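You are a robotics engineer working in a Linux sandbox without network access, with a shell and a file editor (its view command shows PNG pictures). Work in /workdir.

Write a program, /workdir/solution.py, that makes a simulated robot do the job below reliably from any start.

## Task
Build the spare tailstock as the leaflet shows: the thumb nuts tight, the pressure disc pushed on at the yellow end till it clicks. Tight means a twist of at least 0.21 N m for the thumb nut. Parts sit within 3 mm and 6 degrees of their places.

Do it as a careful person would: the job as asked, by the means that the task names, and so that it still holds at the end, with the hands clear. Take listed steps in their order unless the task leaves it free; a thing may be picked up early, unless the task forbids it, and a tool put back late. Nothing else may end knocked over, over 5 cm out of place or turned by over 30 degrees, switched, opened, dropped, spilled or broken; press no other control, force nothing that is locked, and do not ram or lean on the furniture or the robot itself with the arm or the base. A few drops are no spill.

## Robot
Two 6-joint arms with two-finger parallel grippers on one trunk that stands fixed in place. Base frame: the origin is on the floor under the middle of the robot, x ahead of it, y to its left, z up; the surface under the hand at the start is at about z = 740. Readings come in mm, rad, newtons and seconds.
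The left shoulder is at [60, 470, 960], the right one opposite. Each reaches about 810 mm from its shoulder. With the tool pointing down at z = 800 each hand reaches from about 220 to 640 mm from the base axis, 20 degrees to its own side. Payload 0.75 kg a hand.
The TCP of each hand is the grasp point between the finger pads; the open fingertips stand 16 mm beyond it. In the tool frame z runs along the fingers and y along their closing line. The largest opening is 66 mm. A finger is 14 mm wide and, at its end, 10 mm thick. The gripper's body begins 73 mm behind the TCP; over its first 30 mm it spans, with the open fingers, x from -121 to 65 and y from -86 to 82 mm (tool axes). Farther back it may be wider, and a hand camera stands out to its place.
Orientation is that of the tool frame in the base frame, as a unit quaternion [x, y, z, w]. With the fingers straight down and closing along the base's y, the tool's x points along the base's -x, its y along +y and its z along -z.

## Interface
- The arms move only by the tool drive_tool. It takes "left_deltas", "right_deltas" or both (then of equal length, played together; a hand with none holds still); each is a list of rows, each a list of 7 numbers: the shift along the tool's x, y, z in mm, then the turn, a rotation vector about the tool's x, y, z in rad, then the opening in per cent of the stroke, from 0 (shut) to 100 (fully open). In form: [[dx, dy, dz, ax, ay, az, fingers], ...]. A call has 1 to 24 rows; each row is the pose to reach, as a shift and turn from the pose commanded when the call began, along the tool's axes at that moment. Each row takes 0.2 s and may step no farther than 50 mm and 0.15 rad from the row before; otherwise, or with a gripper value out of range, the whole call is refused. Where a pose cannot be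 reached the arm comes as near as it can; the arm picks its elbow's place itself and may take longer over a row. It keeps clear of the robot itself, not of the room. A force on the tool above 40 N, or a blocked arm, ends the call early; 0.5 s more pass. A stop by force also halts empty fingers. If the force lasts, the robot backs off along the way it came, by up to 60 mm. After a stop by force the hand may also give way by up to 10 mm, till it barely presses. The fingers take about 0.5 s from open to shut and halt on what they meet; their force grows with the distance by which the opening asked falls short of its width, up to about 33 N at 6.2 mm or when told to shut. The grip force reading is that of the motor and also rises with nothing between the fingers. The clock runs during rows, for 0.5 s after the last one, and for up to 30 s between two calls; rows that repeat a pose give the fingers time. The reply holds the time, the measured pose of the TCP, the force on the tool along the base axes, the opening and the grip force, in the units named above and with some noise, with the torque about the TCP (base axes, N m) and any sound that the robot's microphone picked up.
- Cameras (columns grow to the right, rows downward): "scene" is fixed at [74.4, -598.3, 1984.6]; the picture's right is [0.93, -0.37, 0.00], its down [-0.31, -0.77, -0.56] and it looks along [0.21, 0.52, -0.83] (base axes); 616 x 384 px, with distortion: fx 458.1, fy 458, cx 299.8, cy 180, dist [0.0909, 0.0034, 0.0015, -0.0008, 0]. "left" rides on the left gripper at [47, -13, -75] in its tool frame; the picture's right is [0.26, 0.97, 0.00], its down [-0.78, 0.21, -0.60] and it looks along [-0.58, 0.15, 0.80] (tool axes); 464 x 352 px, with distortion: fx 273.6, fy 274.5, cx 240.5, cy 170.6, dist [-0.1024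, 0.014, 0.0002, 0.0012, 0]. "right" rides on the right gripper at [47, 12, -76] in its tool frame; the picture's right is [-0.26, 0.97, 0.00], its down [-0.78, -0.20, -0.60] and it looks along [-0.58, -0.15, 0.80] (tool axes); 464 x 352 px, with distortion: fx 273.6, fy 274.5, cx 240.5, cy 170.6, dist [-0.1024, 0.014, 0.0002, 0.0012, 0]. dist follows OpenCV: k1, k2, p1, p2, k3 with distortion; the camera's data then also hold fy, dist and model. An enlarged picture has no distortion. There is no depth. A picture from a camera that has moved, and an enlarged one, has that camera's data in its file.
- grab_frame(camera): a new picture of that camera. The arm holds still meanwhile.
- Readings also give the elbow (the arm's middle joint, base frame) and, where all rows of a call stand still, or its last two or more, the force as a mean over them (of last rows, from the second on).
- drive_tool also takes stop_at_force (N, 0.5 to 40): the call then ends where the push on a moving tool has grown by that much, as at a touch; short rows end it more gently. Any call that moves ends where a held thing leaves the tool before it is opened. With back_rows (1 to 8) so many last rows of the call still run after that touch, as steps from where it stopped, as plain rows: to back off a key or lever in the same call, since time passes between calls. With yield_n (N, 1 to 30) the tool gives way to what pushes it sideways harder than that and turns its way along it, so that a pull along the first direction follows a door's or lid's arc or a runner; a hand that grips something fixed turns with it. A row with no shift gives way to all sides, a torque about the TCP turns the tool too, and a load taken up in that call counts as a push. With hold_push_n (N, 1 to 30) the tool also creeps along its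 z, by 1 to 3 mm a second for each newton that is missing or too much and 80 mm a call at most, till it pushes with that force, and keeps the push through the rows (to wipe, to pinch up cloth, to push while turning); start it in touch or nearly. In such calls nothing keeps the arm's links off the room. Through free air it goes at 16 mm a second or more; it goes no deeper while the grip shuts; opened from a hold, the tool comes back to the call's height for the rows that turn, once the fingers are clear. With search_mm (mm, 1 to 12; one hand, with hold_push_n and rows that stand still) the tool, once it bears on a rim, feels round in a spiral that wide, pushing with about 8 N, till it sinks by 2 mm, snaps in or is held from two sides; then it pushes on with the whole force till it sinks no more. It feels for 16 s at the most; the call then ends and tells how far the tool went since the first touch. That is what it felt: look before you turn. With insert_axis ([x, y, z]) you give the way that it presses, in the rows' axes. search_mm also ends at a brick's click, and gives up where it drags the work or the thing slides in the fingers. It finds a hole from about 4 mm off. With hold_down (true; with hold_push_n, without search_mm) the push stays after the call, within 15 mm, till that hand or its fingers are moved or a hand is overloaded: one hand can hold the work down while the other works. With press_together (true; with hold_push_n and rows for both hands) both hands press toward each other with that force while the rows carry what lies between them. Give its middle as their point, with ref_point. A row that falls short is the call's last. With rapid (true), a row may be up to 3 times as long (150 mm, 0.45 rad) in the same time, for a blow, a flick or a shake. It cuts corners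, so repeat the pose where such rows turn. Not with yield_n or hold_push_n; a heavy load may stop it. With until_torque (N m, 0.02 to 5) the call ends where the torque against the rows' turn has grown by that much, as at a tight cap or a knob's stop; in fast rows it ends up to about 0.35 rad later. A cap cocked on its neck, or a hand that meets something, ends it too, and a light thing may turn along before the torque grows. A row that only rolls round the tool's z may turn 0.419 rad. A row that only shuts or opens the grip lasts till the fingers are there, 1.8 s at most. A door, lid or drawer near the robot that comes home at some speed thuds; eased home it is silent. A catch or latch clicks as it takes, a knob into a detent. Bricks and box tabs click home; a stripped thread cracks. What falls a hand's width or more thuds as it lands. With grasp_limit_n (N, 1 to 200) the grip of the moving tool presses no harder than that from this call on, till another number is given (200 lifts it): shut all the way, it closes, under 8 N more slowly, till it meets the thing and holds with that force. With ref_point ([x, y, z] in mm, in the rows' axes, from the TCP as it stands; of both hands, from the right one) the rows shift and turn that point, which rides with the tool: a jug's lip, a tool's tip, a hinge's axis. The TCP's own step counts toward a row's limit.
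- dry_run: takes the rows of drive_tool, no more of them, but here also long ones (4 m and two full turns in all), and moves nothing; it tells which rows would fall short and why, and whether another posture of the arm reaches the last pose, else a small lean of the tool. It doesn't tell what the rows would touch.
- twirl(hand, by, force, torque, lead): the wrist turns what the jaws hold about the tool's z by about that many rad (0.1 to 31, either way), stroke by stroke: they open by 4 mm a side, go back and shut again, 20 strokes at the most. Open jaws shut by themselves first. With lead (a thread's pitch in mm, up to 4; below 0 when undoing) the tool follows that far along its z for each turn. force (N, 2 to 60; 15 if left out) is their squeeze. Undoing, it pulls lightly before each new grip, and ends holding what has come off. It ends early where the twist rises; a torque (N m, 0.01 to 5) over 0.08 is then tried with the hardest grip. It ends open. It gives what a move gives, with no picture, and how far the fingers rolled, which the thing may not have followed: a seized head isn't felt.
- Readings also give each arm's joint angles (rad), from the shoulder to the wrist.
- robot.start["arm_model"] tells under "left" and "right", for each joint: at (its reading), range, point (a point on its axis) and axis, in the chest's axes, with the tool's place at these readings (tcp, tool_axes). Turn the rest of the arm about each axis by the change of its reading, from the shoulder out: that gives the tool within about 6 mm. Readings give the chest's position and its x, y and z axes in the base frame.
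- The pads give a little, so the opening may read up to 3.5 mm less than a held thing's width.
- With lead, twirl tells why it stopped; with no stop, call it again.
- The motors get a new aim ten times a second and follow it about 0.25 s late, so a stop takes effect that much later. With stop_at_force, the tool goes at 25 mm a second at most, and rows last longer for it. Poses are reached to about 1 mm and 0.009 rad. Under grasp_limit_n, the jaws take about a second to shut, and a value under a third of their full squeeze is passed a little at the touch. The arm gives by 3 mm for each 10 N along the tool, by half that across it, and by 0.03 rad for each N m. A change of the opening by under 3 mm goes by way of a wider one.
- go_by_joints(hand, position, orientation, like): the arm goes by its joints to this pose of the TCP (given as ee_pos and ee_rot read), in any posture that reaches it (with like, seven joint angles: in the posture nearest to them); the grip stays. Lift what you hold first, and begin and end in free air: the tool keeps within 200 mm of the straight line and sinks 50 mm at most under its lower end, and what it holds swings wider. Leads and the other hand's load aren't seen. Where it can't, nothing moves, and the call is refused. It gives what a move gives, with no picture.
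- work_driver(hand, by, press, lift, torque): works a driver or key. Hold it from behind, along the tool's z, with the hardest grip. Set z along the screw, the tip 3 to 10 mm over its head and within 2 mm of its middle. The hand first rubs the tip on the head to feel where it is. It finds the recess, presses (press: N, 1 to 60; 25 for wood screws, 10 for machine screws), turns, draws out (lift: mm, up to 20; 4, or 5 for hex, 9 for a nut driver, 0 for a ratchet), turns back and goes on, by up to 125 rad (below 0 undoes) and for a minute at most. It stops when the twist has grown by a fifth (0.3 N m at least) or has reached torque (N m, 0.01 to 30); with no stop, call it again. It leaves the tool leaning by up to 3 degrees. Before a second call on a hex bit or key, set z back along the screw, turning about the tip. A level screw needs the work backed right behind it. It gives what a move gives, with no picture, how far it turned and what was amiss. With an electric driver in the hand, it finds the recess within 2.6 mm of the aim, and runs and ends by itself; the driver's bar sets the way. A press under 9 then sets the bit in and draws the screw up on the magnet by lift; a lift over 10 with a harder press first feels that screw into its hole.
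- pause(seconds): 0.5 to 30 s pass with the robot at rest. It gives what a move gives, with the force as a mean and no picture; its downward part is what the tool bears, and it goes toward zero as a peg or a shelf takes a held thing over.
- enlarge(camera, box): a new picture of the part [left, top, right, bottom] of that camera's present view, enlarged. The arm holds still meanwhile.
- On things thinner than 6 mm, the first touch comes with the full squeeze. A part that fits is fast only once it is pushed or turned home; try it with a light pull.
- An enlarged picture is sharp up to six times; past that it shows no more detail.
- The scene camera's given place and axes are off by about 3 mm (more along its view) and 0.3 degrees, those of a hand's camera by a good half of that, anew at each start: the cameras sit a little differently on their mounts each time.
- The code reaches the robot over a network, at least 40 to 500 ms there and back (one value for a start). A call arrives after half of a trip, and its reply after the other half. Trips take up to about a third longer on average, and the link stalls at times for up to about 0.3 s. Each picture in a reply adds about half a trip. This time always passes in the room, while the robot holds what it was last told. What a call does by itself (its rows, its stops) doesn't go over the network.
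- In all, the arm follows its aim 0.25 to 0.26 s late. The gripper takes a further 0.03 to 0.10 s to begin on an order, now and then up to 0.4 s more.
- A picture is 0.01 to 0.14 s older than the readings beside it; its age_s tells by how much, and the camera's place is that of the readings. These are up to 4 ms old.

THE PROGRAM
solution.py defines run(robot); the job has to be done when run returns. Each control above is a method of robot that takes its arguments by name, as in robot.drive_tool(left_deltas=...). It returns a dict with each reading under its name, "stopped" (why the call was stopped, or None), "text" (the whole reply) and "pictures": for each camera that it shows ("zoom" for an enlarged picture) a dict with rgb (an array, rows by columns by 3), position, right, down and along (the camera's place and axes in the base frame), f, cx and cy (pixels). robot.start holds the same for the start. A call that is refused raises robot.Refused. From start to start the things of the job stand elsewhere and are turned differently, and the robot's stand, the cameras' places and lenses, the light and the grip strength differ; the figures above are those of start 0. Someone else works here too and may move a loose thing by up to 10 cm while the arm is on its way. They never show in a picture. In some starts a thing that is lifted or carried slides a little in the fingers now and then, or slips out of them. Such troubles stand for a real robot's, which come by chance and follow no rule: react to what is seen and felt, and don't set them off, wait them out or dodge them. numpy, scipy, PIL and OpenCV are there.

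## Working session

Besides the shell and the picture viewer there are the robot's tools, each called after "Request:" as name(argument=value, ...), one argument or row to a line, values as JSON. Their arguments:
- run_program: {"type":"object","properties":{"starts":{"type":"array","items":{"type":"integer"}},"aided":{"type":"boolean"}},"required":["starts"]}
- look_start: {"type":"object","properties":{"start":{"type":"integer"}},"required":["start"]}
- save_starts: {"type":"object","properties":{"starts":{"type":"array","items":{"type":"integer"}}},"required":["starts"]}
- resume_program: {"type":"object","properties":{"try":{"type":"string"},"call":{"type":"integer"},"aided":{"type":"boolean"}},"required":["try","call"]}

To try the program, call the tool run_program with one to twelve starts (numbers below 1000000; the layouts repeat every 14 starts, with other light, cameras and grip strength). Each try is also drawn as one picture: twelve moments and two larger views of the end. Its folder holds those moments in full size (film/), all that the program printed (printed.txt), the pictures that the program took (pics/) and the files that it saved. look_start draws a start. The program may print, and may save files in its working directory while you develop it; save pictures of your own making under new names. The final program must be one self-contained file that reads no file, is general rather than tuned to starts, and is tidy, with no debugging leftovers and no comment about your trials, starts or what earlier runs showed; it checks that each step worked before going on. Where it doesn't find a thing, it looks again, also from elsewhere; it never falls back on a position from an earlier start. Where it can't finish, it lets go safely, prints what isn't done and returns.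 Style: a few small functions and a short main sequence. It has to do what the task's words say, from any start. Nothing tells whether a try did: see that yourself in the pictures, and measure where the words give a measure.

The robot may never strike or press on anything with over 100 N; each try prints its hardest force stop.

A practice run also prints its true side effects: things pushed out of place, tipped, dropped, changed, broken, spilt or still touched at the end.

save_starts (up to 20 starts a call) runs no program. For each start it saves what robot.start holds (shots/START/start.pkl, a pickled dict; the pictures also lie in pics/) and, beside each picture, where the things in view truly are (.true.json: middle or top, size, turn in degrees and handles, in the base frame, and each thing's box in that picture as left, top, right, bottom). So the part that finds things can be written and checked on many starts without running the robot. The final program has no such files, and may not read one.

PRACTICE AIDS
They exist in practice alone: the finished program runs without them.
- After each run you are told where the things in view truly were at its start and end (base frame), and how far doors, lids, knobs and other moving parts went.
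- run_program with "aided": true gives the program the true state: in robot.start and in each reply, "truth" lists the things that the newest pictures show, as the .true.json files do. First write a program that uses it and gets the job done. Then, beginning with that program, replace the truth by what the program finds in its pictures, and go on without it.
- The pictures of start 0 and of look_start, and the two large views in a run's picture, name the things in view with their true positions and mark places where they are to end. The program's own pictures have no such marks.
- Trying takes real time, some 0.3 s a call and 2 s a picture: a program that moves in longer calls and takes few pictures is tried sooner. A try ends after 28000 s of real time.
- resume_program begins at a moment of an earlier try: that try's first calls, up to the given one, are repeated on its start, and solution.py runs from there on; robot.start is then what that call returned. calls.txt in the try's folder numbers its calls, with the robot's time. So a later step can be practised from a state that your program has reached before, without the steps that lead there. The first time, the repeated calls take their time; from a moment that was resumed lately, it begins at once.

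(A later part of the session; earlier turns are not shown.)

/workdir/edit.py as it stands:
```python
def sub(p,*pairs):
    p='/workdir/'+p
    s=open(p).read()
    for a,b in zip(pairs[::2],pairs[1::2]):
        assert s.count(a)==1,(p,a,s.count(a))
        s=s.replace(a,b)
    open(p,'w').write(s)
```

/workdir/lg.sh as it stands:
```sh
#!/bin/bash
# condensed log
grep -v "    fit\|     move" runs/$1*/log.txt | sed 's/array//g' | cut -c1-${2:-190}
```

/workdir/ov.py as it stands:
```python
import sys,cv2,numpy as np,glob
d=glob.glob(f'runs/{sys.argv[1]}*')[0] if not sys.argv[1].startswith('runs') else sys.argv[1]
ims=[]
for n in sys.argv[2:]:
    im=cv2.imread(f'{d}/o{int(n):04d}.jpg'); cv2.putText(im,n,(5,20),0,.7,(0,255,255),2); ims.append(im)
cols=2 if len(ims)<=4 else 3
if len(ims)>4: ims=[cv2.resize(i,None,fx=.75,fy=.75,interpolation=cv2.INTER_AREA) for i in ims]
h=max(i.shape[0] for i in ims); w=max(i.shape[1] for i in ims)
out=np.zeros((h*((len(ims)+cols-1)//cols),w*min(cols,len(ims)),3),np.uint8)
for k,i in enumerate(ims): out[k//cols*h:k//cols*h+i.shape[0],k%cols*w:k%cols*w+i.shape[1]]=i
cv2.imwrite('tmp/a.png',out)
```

```bash
cd /workdir; ./lg.sh 023_start2 200 | sed -n '1,/the spindle/p' | head -48; grep -A12 "take disc" runs/023_start13/log.txt | grep move | cut -c1-200 | tail -3;  grep -A12 "take disc" runs/023_start2/log.txt | grep move | cut -c1-200 | tail -3; grep -A14 "take spindle" runs/023_start2/log.txt | grep move | cut -c1-200 | tail -4
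```

```text
[14 16s] survey pla[440  -4] spi[571 -33] nut[ 336 -282] blo[373 307] blo[569 159] cap[ 451 -458] cap[301 -91] she[ 418 -316]F she[ 554 -379]F she[582 306] she[344 196] dis[ 564 -150]S spi[575  11]S n
[30 80s] ===== 0 a block real 85 errors [-1.2  0.1  0.   2.1 -0.2  0.9] [-0.8 -0.   0.2  1.5  1.6 -3.7]
[32 85s] inspect block left [373. 307. 761.] -> [(([374.3, 308.5, 760.9]), 1.0)]
[32 85s] take block left at [374. 308. 761.] tool z [-0.14 -0.4  -0.91] cost 3.7 relay None
[38 97s]   taken True width 40.3 of 40.5
[46 111s]   sweep 3.5 short [ 0.3 -0.2  3.8]
[48 118s]   sweep 5 short [ 0.5 -0.4  5.4]
[55 131s]   sweep 3.5 short [ 0.3 -0.3  4.6]
[59 141s]   mounted True [ 0.77 -1.89  2.5  -0.89 -0.06  0.05] tool [-37.93   2.51  41.09] q6 0.78 w 40.6 F [-5.1, 6.3, -1.4] [0.0, 0.31, 0.05]
[62 145s]   SEATED True [-0.22 -0.49  0.83 -0.27  0.29  0.26] tool [-38.12  10.9   82.8 ] q6 0.77 w 48.5 F [7.8, -9.7, -1.3] [0.01, 0.12, -0.02]
[62 145s] ===== 1 a block real 147 errors [-1.1 -0.4  1.   2.1 -0.6  0.9] [-0.6  0.1 -0.   1.4  1.7 -3.5]
[64 152s] inspect block left [569. 159. 761.] -> [(([567.3, 160.6, 761.1]), 1.0)]
[64 152s] take block left at [567. 161. 761.] tool z [ 0.26 -0.   -0.97] cost 2.7 relay None
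[70 163s]   taken True width 27.7 of 28
[79 178s]   mounted True [ 1.36 -0.6   1.   -0.46 -0.17 -0.1 ] tool [-1.4  -0.36 21.91] q6 2.08 w 27.7 F [1.3, -2.8, -1.8] [0.23, 0.26, 0.04]
[82 181s]   SEATED True [ 0.99 -0.26  0.6   0.3  -0.03 -0.18] tool [-9.26 -0.4  68.35] q6 2.10 w 35.7 F [-1.9, 2.5, -0.6] [0.2, 0.08, 0.06]
[82 181s] ===== 2 a lower shell real 182 errors [-0.9 -0.3  1.   2.1 -0.6  1.1] [-0.7  0.4 -0.5  1.5  1.9 -3.7]
[85 197s] inspect shell left [344. 196. 750.] -> [(([336.7, 196.7, 750.4]), 1.0)]
[85 197s] take shell left at [337. 197. 750.] tool z [-0.   -0.42 -0.91] cost 3.8 relay None
[91 210s]   taken True width 37.1 of 37.2
[101 235s]   sweep 3.5 short [ 1.6 -2.3  9.9]
[102 239s] STOPPED drive_tool stopped in row 18 (left hand): the force on the tool passed its limit at 40 N (the readings are from after the stop); the commanded pose is now the measured one
[103 241s]   sweep 5 short [ 3.7 -2.1  6.9]
[115 262s]   sweep 3.5 short [ 1.4 -1.2 10.4]
[117 269s]   sweep 5 short [ 1.  -1.2  8.2]
[126 287s]   sweep 3.5 short [ 3.4 -2.2 22.9]
[128 294s]   sweep 5 short [ 4.3 -6.3 26.3]
[131 302s]   mounted False [ 2.19 -1.27 41.14 -0.69 -0.31  0.08] tool [-2.43 -0.99 59.19] q6 2.03 w 37.1 F [8.4, -12.5, 1.1] [0.26, 0.1, 0.1]
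[141 329s] inspect shell left [337. 194. 750.] -> [(([337.6, 197.6, 750.4]), 1.0)]
[141 329s] take shell left at [338. 198. 750.] tool z [-0.   -0.42 -0.91] cost 3.9 relay None
[147 343s]   taken True width 37.0 of 37.2
[157 367s]   sweep 3.5 short [ 1.3 -1.5 10.7]
[158 370s] STOPPED drive_tool stopped in row 11 (left hand): the force on the tool passed its limit at 40 N (the readings are from after the stop); the commanded pose is now the measured one
[160 372s]   mounted True [ 0.69 -1.38  1.59 -0.25 -0.34  0.17] tool [-4.53 -1.26 19.59] q6 1.95 w 37.0 F [1.0, -2.0, -7.0] [-0.2, -0.14, -0.17]
[163 376s]   SEATED True [ 0.69 -1.04  1.4  -0.25 -0.3   0.02] tool [-11.34  -7.72  87.91] q6 1.96 w 45.0 F [-5.8, 8.6, -3.4] [-0.22, -0.13, -0.09]
[163 376s] ===== 3 a lower shell real 374 errors [-1.1 -0.1  0.5  2.  -0.3  1.1] [-0.9  0.2 -0.2  1.5  1.8 -4. ]
[167 387s] inspect shell left [582. 306. 750.] -> [(([583.5, 306.9, 750.4]), 1.0)]
[167 387s] take shell left at [583. 307. 750.] tool z [ 0.17  0.19 -0.97] cost 2.8 relay None
[174 402s]   taken True width 37.1 of 37.2
[183 417s]   mounted True [ 1.15 -0.87  0.61 -0.06  0.77 -0.3 ] tool [-1.97 -0.73 20.29] q6 2.06 w 37.1 F [-2.1, 2.5, 2.8] [0.28, 0.16, 0.07]
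[186 421s]   SEATED True [ 1.3  -0.77  0.55 -0.08  0.61 -0.2 ] tool [-8.37 -2.26 61.19] q6 2.08 w 45.3 F [7.2, -10.8, -1.1] [0.21, 0.22, 0.12]
[186 421s] ===== 4 the spindle real 419 errors [-0.9  0.   0.4  2.1 -0.6  1.1] [-0.9  0.2 -0.2  1.5  1.9 -4. ]
[170 370s]     fit disc* 0.80/185 moved [-0.07  0.08 -0.08] 0.2
[171 373s]       move r 9 by [   0.5    0.8 -167.1] miss [ 2.1  1.5 -2.7] dq [  -3  247  207   91 -437 -138] mq [ 1 10 -9 -3 -6 -3] shift [ 3.8  0.7 -1.1] F [-2.4, -2.9, -1.3] R 447
[172 375s]       move r 3 by [-1.9 16.6  2.8] miss [-0.3 -1.  -0.3] dq [ 28  21 -53 -12  27  46] mq [-1 -1  3  1  1 -3] shift [ 3.8  1.1 -1. ] F [-6.8, -4.8, -3.1] R 459
[220 504s]     fit disc* 0.78/228 moved [ 0.02 -0.4  -0.47] 0.0
[221 508s]       move r 9 by [  -1.3  -31.6 -168.1] miss [ 1.7 -1.7  3.6] dq [ -49  127  373   21 -490  -90] mq [-5 -8  1  1  3 -8] shift [ 0.2  1.  -7.1] F [-6.6, -4.0, -3.1] R 477
[222 510s]       move r 4 by [-1.4 19.6 -3.6] miss [-0.4  1.9 -1.3] dq [ 33  40 -62  -4  23  41] mq [ 3  4 -3  2 -3 -1] shift [ 0.2  0.3 -6.3] F [3.0, 3.2, -2.6] R 488
[197 459s]       move l 11 by [ 22.7 -31.2  26.1] miss [0.8 0.5 0.1] dq [    3  -621   992  -302 -1209   409] mq [ 0  0 -2  6 -1  7] shift [-0.9 -1.4 -2. ] F [7.6, -3.7, -4.1] R 446
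[198 459s]     fit plate 0.80/42 moved [-0.97 -0.35 -0.39] 0.1
[198 459s]     fit shell 0.71/29 moved [ 0.3   0.27 -0.76] 0.1
[198 459s]     fit shell 0.66/21 moved [ 0.01 -0.06  0.15] 0.1
```

```bash
cd /workdir; sed -n '/^\[39 /,/^\[62 /p;/^\[92 /,/^\[104 /p' runs/023_start2/log.txt | sed 's/array//g; s/  */ /g' | cut -c1-175; python3 ov.py 023_start2 43 52 96 106
```

```text
[39 101s] move l 13 by [ 60.3 -300.2 139.7] miss [-0. -1.5 2.2] dq [ -608 243 -983 285 274 -1294] mq [-3 0 -6 3 2 -5] shift [-0.2 -0.2 0.3] F [-3.3, 3.4, -5.1] R 520
[40 101s] fit plate 0.75/68 moved [-0.21 -0.68 0.94] 0.1
[40 101s] fit block* 0.80/183 moved [-0.05 -0.85 -0.31] 1.0
[41 103s] move l 5 by [ -1.5 -70.9 -57.7] miss [ 0.3 1.2 -0.8] dq [ -93 269 -286 46 0 -110] mq [ 2 2 -3 0 7 -4] shift [-0.3 -0.2 0.3] F [-3.5, 5.1, -4.4] R 559
[42 105s] move l 3 by [ -0.1 -0.9 -17.6] miss [ 0.4 1.3 -1.6] dq [ -1 16 31 -8 -51 19] mq [ 1 0 5 1 -2 1] shift [-0.2 -0.4 0.3] F [11.0, -13.9, -1.9] R 556
[43 105s] fit plate 0.30/200 moved [0. 0. 0.] 0.0
[43 105s] fit block* 0.82/181 moved [-0.01 0.17 -0.04] 0.2
[44 107s] move l 2 by [-0.4 -1.3 -6.4] miss [ 0.2 1.4 -3.3] dq [ 0 7 10 -8 -22 8] mq [ 1 7 -5 6 8 -5] shift [-0.1 -0.5 2.1] F [-6.6, 8.9, -6.4] R 554
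[45 109s] move l 5 by [-0.2 -1.4 3.3] miss [-0. 0.7 -1.8] dq [ 0 -6 4 -5 -8 4] mq [ 1 5 -5 2 7 -5] shift [ 0. -0.4 2.5] F [-3.3, 4.3, -6.7] R 554
[46 111s] move l 3 by [ 0. -0.7 -8.2] miss [ 0.4 -0.2 3.8] dq [ 0 7 16 -6 -29 13] mq [ 1 -5 -3 0 5 -2] shift [ 0. -0.4 2.5] F [-6.5, 7.0, -6.5] R 553
[46 111s] sweep 3.5 short [ 0.3 -0.2 3.8]
[47 116s] move l 21 by [-3.9 0.2 -3.8] miss [ 2.8 -0.8 2.8] dq [ -5 -3 19 0 -13 -1] mq [ 2 2 -13 6 5 -6] shift [ 0. -0.4 2.5] F [13.1, -13.8, -2.3] R 550
[48 118s] move l 1 by [ 0.7 0.8 -2.8] miss [ 0.5 -0.4 5.4] dq [ 3 7 -4 -5 4 8] mq [ 1 -5 -9 2 12 -6] shift [ 0. -0.4 2.5] F [-3.1, 2.7, -4.1] R 553
[48 118s] sweep 5 short [ 0.5 -0.4 5.4]
[49 123s] move l 21 by [-5.5 0.4 -5.4] miss [3.2 0.9 5.8] dq [ -7 -7 32 -1 -24 2] mq [ 4 -6 -8 7 9 -7] shift [ 0. -0.4 2.5] F [0.4, 1.6, -2.8] R 550
[50 125s] move l 2 by [ 1.8 -0.9 -5.8] miss [-0.3 -0.8 3.9] dq [ 3 19 -16 -6 4 10] mq [ -1 -2 -10 4 12 -8] shift [ 0. -0.4 2.5] F [-9.7, 11.3, -6.0] R 553
[51 126s] move l 2 by [ 0.3 0.8 10.1] miss [-0.1 1.4 -0.3] dq [ 1 -14 -7 3 20 -3] mq [ 1 -1 0 4 6 -5] shift [ 0. -0.4 2.5] F [0.6, -0.2, -5.1] R 555
[52 127s] move l 1 by [ 0.1 -1.4 4.3] miss [ 0.3 -0.1 -0.1] dq [ 0 -3 -5 -1 3 1] mq [ 1 2 -3 0 2 1] shift [-0.1 -0.3 2.5] F [8.5, -11.5, -3.6] R 555
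[53 127s] fit plate 0.78/202 moved [ 0.7 -0.62 1.01] 0.2
[53 127s] fit block* 0.81/184 moved [ 0.08 -1.96 0.13] 3.5
[54 130s] move l 2 by [ 0.2 -0.6 -6.2] miss [-0.3 1. -0.2] dq [-11 42 -73 54 68 -45] mq [ 1 -3 5 -1 0 -1] shift [-0.1 -0.6 2.4] F [12.7, -14.8, -1.6] R 564
[55 131s] move l 3 by [ 0.2 -1. -10. ] miss [ 0.3 -0.2 4.6] dq [ 0 13 8 -2 -23 7] mq [ 0 -5 -7 2 9 -3] shift [-0.1 -0.6 2.4] F [-11.1, 14.4, -5.2] R 563
[55 131s] sweep 3.5 short [ 0.3 -0.3 4.6]
[56 136s] move l 21 by [-3.8 0.2 -4.6] miss [ 2.8 -1.1 3.4] dq [ -4 -5 25 -1 -19 0] mq [ 1 3 -17 7 8 -7] shift [-0.1 -0.6 2.4] F [10.7, -13.1, -1.1] R 561
[57 138s] move l 1 by [ 0.7 1.1 -3.4] miss [ 0.3 -0.3 2.3] dq [ 4 6 -1 -7 1 9] mq [ 0 0 -9 2 9 -4] shift [-0.1 -0.6 2.4] F [-8.4, 10.7, -5.3] R 563
[58 141s] move l 10 by [ -0.3 0.2 -66. ] miss [ 0.5 -1.5 5.7] dq [ 0 89 57 -26 -142 47] mq [ 0 -5 -8 -1 10 -5] shift [-0.1 -0.6 2.4] F [-5.1, 6.3, -1.4] R 557
[59 141s] fit plate 0.72/57 moved [-0.11 -0.04 -0.18] 0.0
[59 141s] fit block* 0.73/188 moved [ 0.05 -0.19 -0.14] 0.6
[59 141s] mounted True [ 0.77 -1.89 2.5 -0.89 -0.06 0.05] tool [-37.93 2.51 41.09] q6 0.78 w 40.6 F [-5.1, 6.3, -1.4] [0.0, 0.31, 0.05]
[61 145s] move l 4 by [ 0. 8.2 44.3] miss [-0. 0.3 -2.2] dq [ 9 -92 24 9 67 -12] mq [ 1 3 1 -3 -2 1] shift [-0.2 -0.6 2.6] F [7.8, -9.7, -1.3] R 555
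[62 145s] fit plate 0.75/154 moved [ 0.2 -1.45 1.28] 0.2[ WARN:0@0.017] global loadsave.cpp:275 findDecoder imread_('runs/023_start2/o0052.jpg'): can't open/read file: check file path/integrity
[ WARN:0@0.018] global loadsave.cpp:275 findDecoder imread_('runs/023_start2/o0096.jpg'): can't open/read file: check file path/integrity
[ WARN:0@0.018] global loadsave.cpp:275 findDecoder imread_('runs/023_start2/o0106.jpg'): can't open/read file: check file path/integrity
Traceback (most recent call last):
  File "/workdir/ov.py", line 8, in <module>
    h=max(i.shape[0] for i in ims); w=max(i.shape[1] for i in ims)
  File "/workdir/ov.py", line 8, in <genexpr>
    h=max(i.shape[0] for i in ims); w=max(i.shape[1] for i in ims)
          ^^^^^^^
AttributeError: 'NoneType' object has no attribute 'shape'
```

```bash
cd /workdir; sed -n '/^\[91 /,/^\[113 /p' runs/023_start2/log.txt | sed 's/array//g; s/  */ /g' | cut -c1-175; python3 ov.py 023_start2 43 53 98 109
```

```text
[91 210s] move l 4 by [-0.1 0. 29.9] miss [-0.5 1. -0.4] dq [ 0 -91 1 141 55 -158] mq [ 0 -2 5 -2 -5 -1] shift [-0.3 -0.7 -1.3] F [0.5, 0.6, -4.5] R 331
[91 210s] taken True width 37.1 of 37.2
[94 224s] move l 37 by [ 24.3 -251.3 156.3] miss [-1.8 0.9 0.2] dq [ -586 458 -1460 1241 939 3372] mq [-1 -3 3 -5 6 5] shift [-0.1 -1.2 -1.3] F [-6.1, 13.6, -5.9] R 584
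[95 224s] fit plate 0.86/91 moved [1.74 0.12 1.53] 0.2
[95 224s] fit block 0.81/59 moved [-0.15 0.27 0.26] 0.1
[95 224s] fit shell* 0.80/222 moved [ 0.22 -0.17 0.4 ] 0.3
[96 228s] move l 7 by [ 74.8 -0.7 -96.7] miss [-0.7 -0. -4.9] dq [ 113 267 -188 -5 -119 70] mq [ 0 5 5 -3 -7 3] shift [-0.2 -1.2 2.4] F [2.8, -3.0, -3.4] R 597
[97 229s] move l 3 by [ 0.2 -0.1 -13.8] miss [ 0.6 0.3 -1.1] dq [ 0 10 27 6 -36 -21] mq [ 1 11 -18 0 12 1] shift [ 0.1 -0.7 2.6] F [2.1, -4.2, -4.0] R 595
[98 229s] fit plate 0.83/168 moved [ 0.74 -1.37 1.33] 0.2
[98 229s] fit block 0.79/91 moved [ 0.13 0.04 -0.36] 0.3
[98 229s] fit shell* 0.78/222 moved [ 0.03 -0.03 0.1 ] 0.2
[99 232s] move l 2 by [ 0.1 -1.4 -5.7] miss [ 1.2 -1. 8.9] dq [ 0 7 3 1 -15 -6] mq [ 1 -8 -13 -1 12 3] shift [-0.1 0.3 -5.3] F [5.4, -9.0, -0.3] R 596
[100 233s] move l 3 by [-1.1 0.9 -8.8] miss [-0.7 0.7 -5.1] dq [ 0 8 12 1 -11 -3] mq [ -1 -6 30 6 -23 -13] shift [ 0.9 -0.5 -0.2] F [-8.2, 14.7, -3.6] R 596
[101 235s] move l 2 by [ 0.7 -0.7 -5. ] miss [ 1.5 -2.3 9.8] dq [ 1 17 -18 -3 2 3] mq [ 1 -10 -12 -3 6 5] shift [ 0.9 -0.5 -0.2] F [4.9, -9.5, 1.6] R 595
[101 235s] sweep 3.5 short [ 1.6 -2.3 9.9]
[102 239s] STOPPED drive_tool stopped in row 18 (left hand): the force on the tool passed its limit at 40 N (the readings are from after the stop); the commanded pose is now t
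[102 239s] move l 21 by [-5. 2.3 -9.8] miss [3.6 0.1 5.7] dq [ -6 -4 41 5 -17 -16] mq [ 6 -7 -5 -4 -1 12] shift [ 0.9 -0.5 -0.2] F [-14.9, 25.1, 0.1] R 594
[103 241s] move l 2 by [-0.2 -0.1 -5.8] miss [ 3.7 -2.1 6.8] dq [ 0 21 -24 0 12 -1] mq [ 3 -13 7 4 -17 -2] shift [ 0.9 -0.5 -0.2] F [7.6, -13.5, -3.8] R 595
[103 241s] sweep 5 short [ 3.7 -2.1 6.9]
[104 246s] move l 21 by [-8.7 2.1 -6.8] miss [ 4.6 -1.9 9.3] dq [-10 -7 34 0 1 -13] mq [ 5 -15 2 0 -13 -3] shift [ 0.9 -0.5 -0.2] F [5.3, -8.3, -2.8] R 593
[105 248s] move l 3 by [ 0.4 1.9 -9.3] miss [ 5.1 -2.2 13.6] dq [ 1 35 -43 -4 29 19] mq [ 5 -17 -8 1 -3 1] shift [ 0.9 -0.5 -0.2] F [-0.1, -1.4, -1.2] R 595
[106 249s] move l 1 by [-5.1 2.2 0.4] miss [ 4. -0.2 3.5] dq [-5 1 -8 -5 32 11] mq [ 5 -2 -6 1 -5 1] shift [ 0.9 -0.5 -0.2] F [10.5, -17.1, -4.3] R 596
[107 251s] move l 3 by [-1.4 2.6 55.9] miss [ 1.9 -1.9 14.3] dq [ 0 -48 -90 -12 128 54] mq [ 1 -21 -2 1 -4 -4] shift [ 2.3 -1.2 -5.8] F [-7.4, 12.6, -4.1] R 601
[109 253s] move l 3 by [-73.1 -5.6 43.3] miss [ 2.9 0.7 -7.6] dq [-117 -202 243 18 18 -112] mq [ 6 5 14 -3 -18 -2] shift [-0.6 -1.7 1.2] F [-5.8, 16.2, -7.2] R 588
[110 253s] fit plate 0.86/92 moved [ 1.01 -0.07 0.92] 0.1
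[110 253s] fit block 0.78/61 moved [ 0.24 0.68 -0.34] 0.1
[110 253s] fit shell* 0.78/227 moved [-0.09 -0.04 0.08] 1.3
[111 256s] move l 6 by [ 70.2 1. -90.5] miss [0.1 0.4 0.5] dq [ 113 277 -242 -32 -67 97] mq [ 0 -1 1 2 2 0] shift [-0.5 -1.8 0.8] F [11.3, -17.9, -0.9] R 601
[112 258s] move l 4 by [ -0.6 -0.8 -18.8] miss [ 1.4 -0.6 5.3] dq [ 0 11 39 1 -48 -18] mq [ 1 15 -47 -1 31 7] shift [ 0.3 -0. -4. ] F [-10.2, 17.7, -2.9] R 599
[113 258s] fit plate 0.83/164 moved [-0.27 -0.59 -0.13] 0.1[ WARN:0@0.032] global loadsave.cpp:275 findDecoder imread_('runs/023_start2/o0109.jpg'): can't open/read file: check file path/integrity
Traceback (most recent call last):
  File "/workdir/ov.py", line 8, in <module>
    h=max(i.shape[0] for i in ims); w=max(i.shape[1] for i in ims)
  File "/workdir/ov.py", line 8, in <genexpr>
    h=max(i.shape[0] for i in ims); w=max(i.shape[1] for i in ims)
          ^^^^^^^
AttributeError: 'NoneType' object has no attribute 'shape'
```

View /workdir/tmp/a.png

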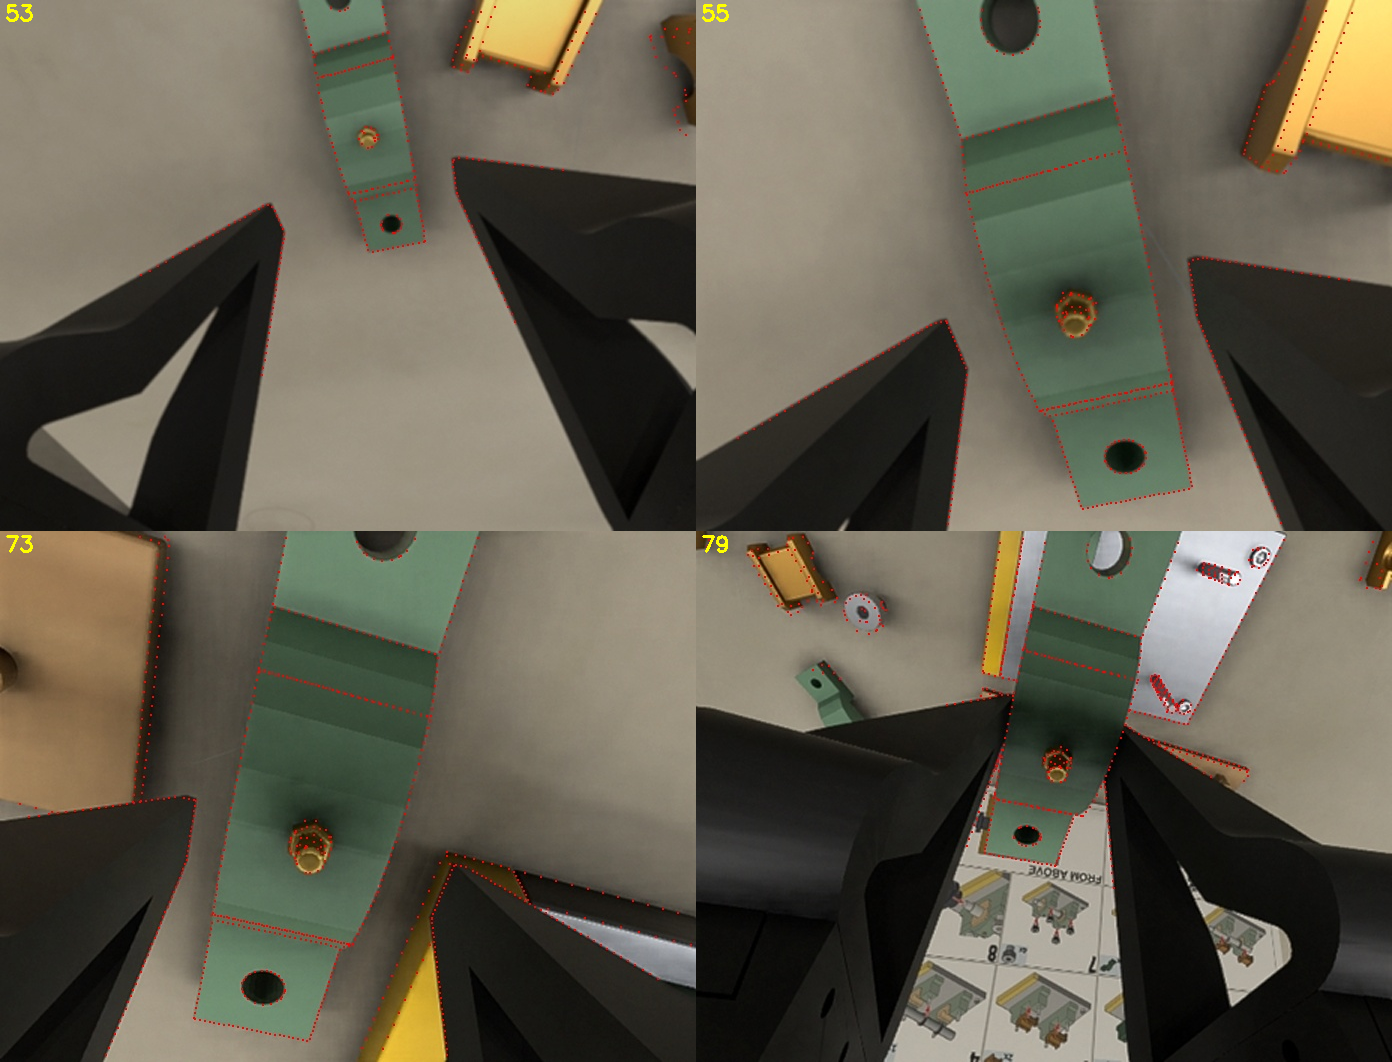

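```bash
cd /workdir; python3 - <<'E'
from edit import sub
sub('ov.py',"    im=cv2.imread(","    n=str(min((int(f[-8:-4]) for f in glob.glob(d+'/o*.jpg')),key=lambda k:abs(k-int(n))))\n    im=cv2.imread(")
E
python3 ov.py 023_start2 43 53 98 113
```

```text
(no output)
```

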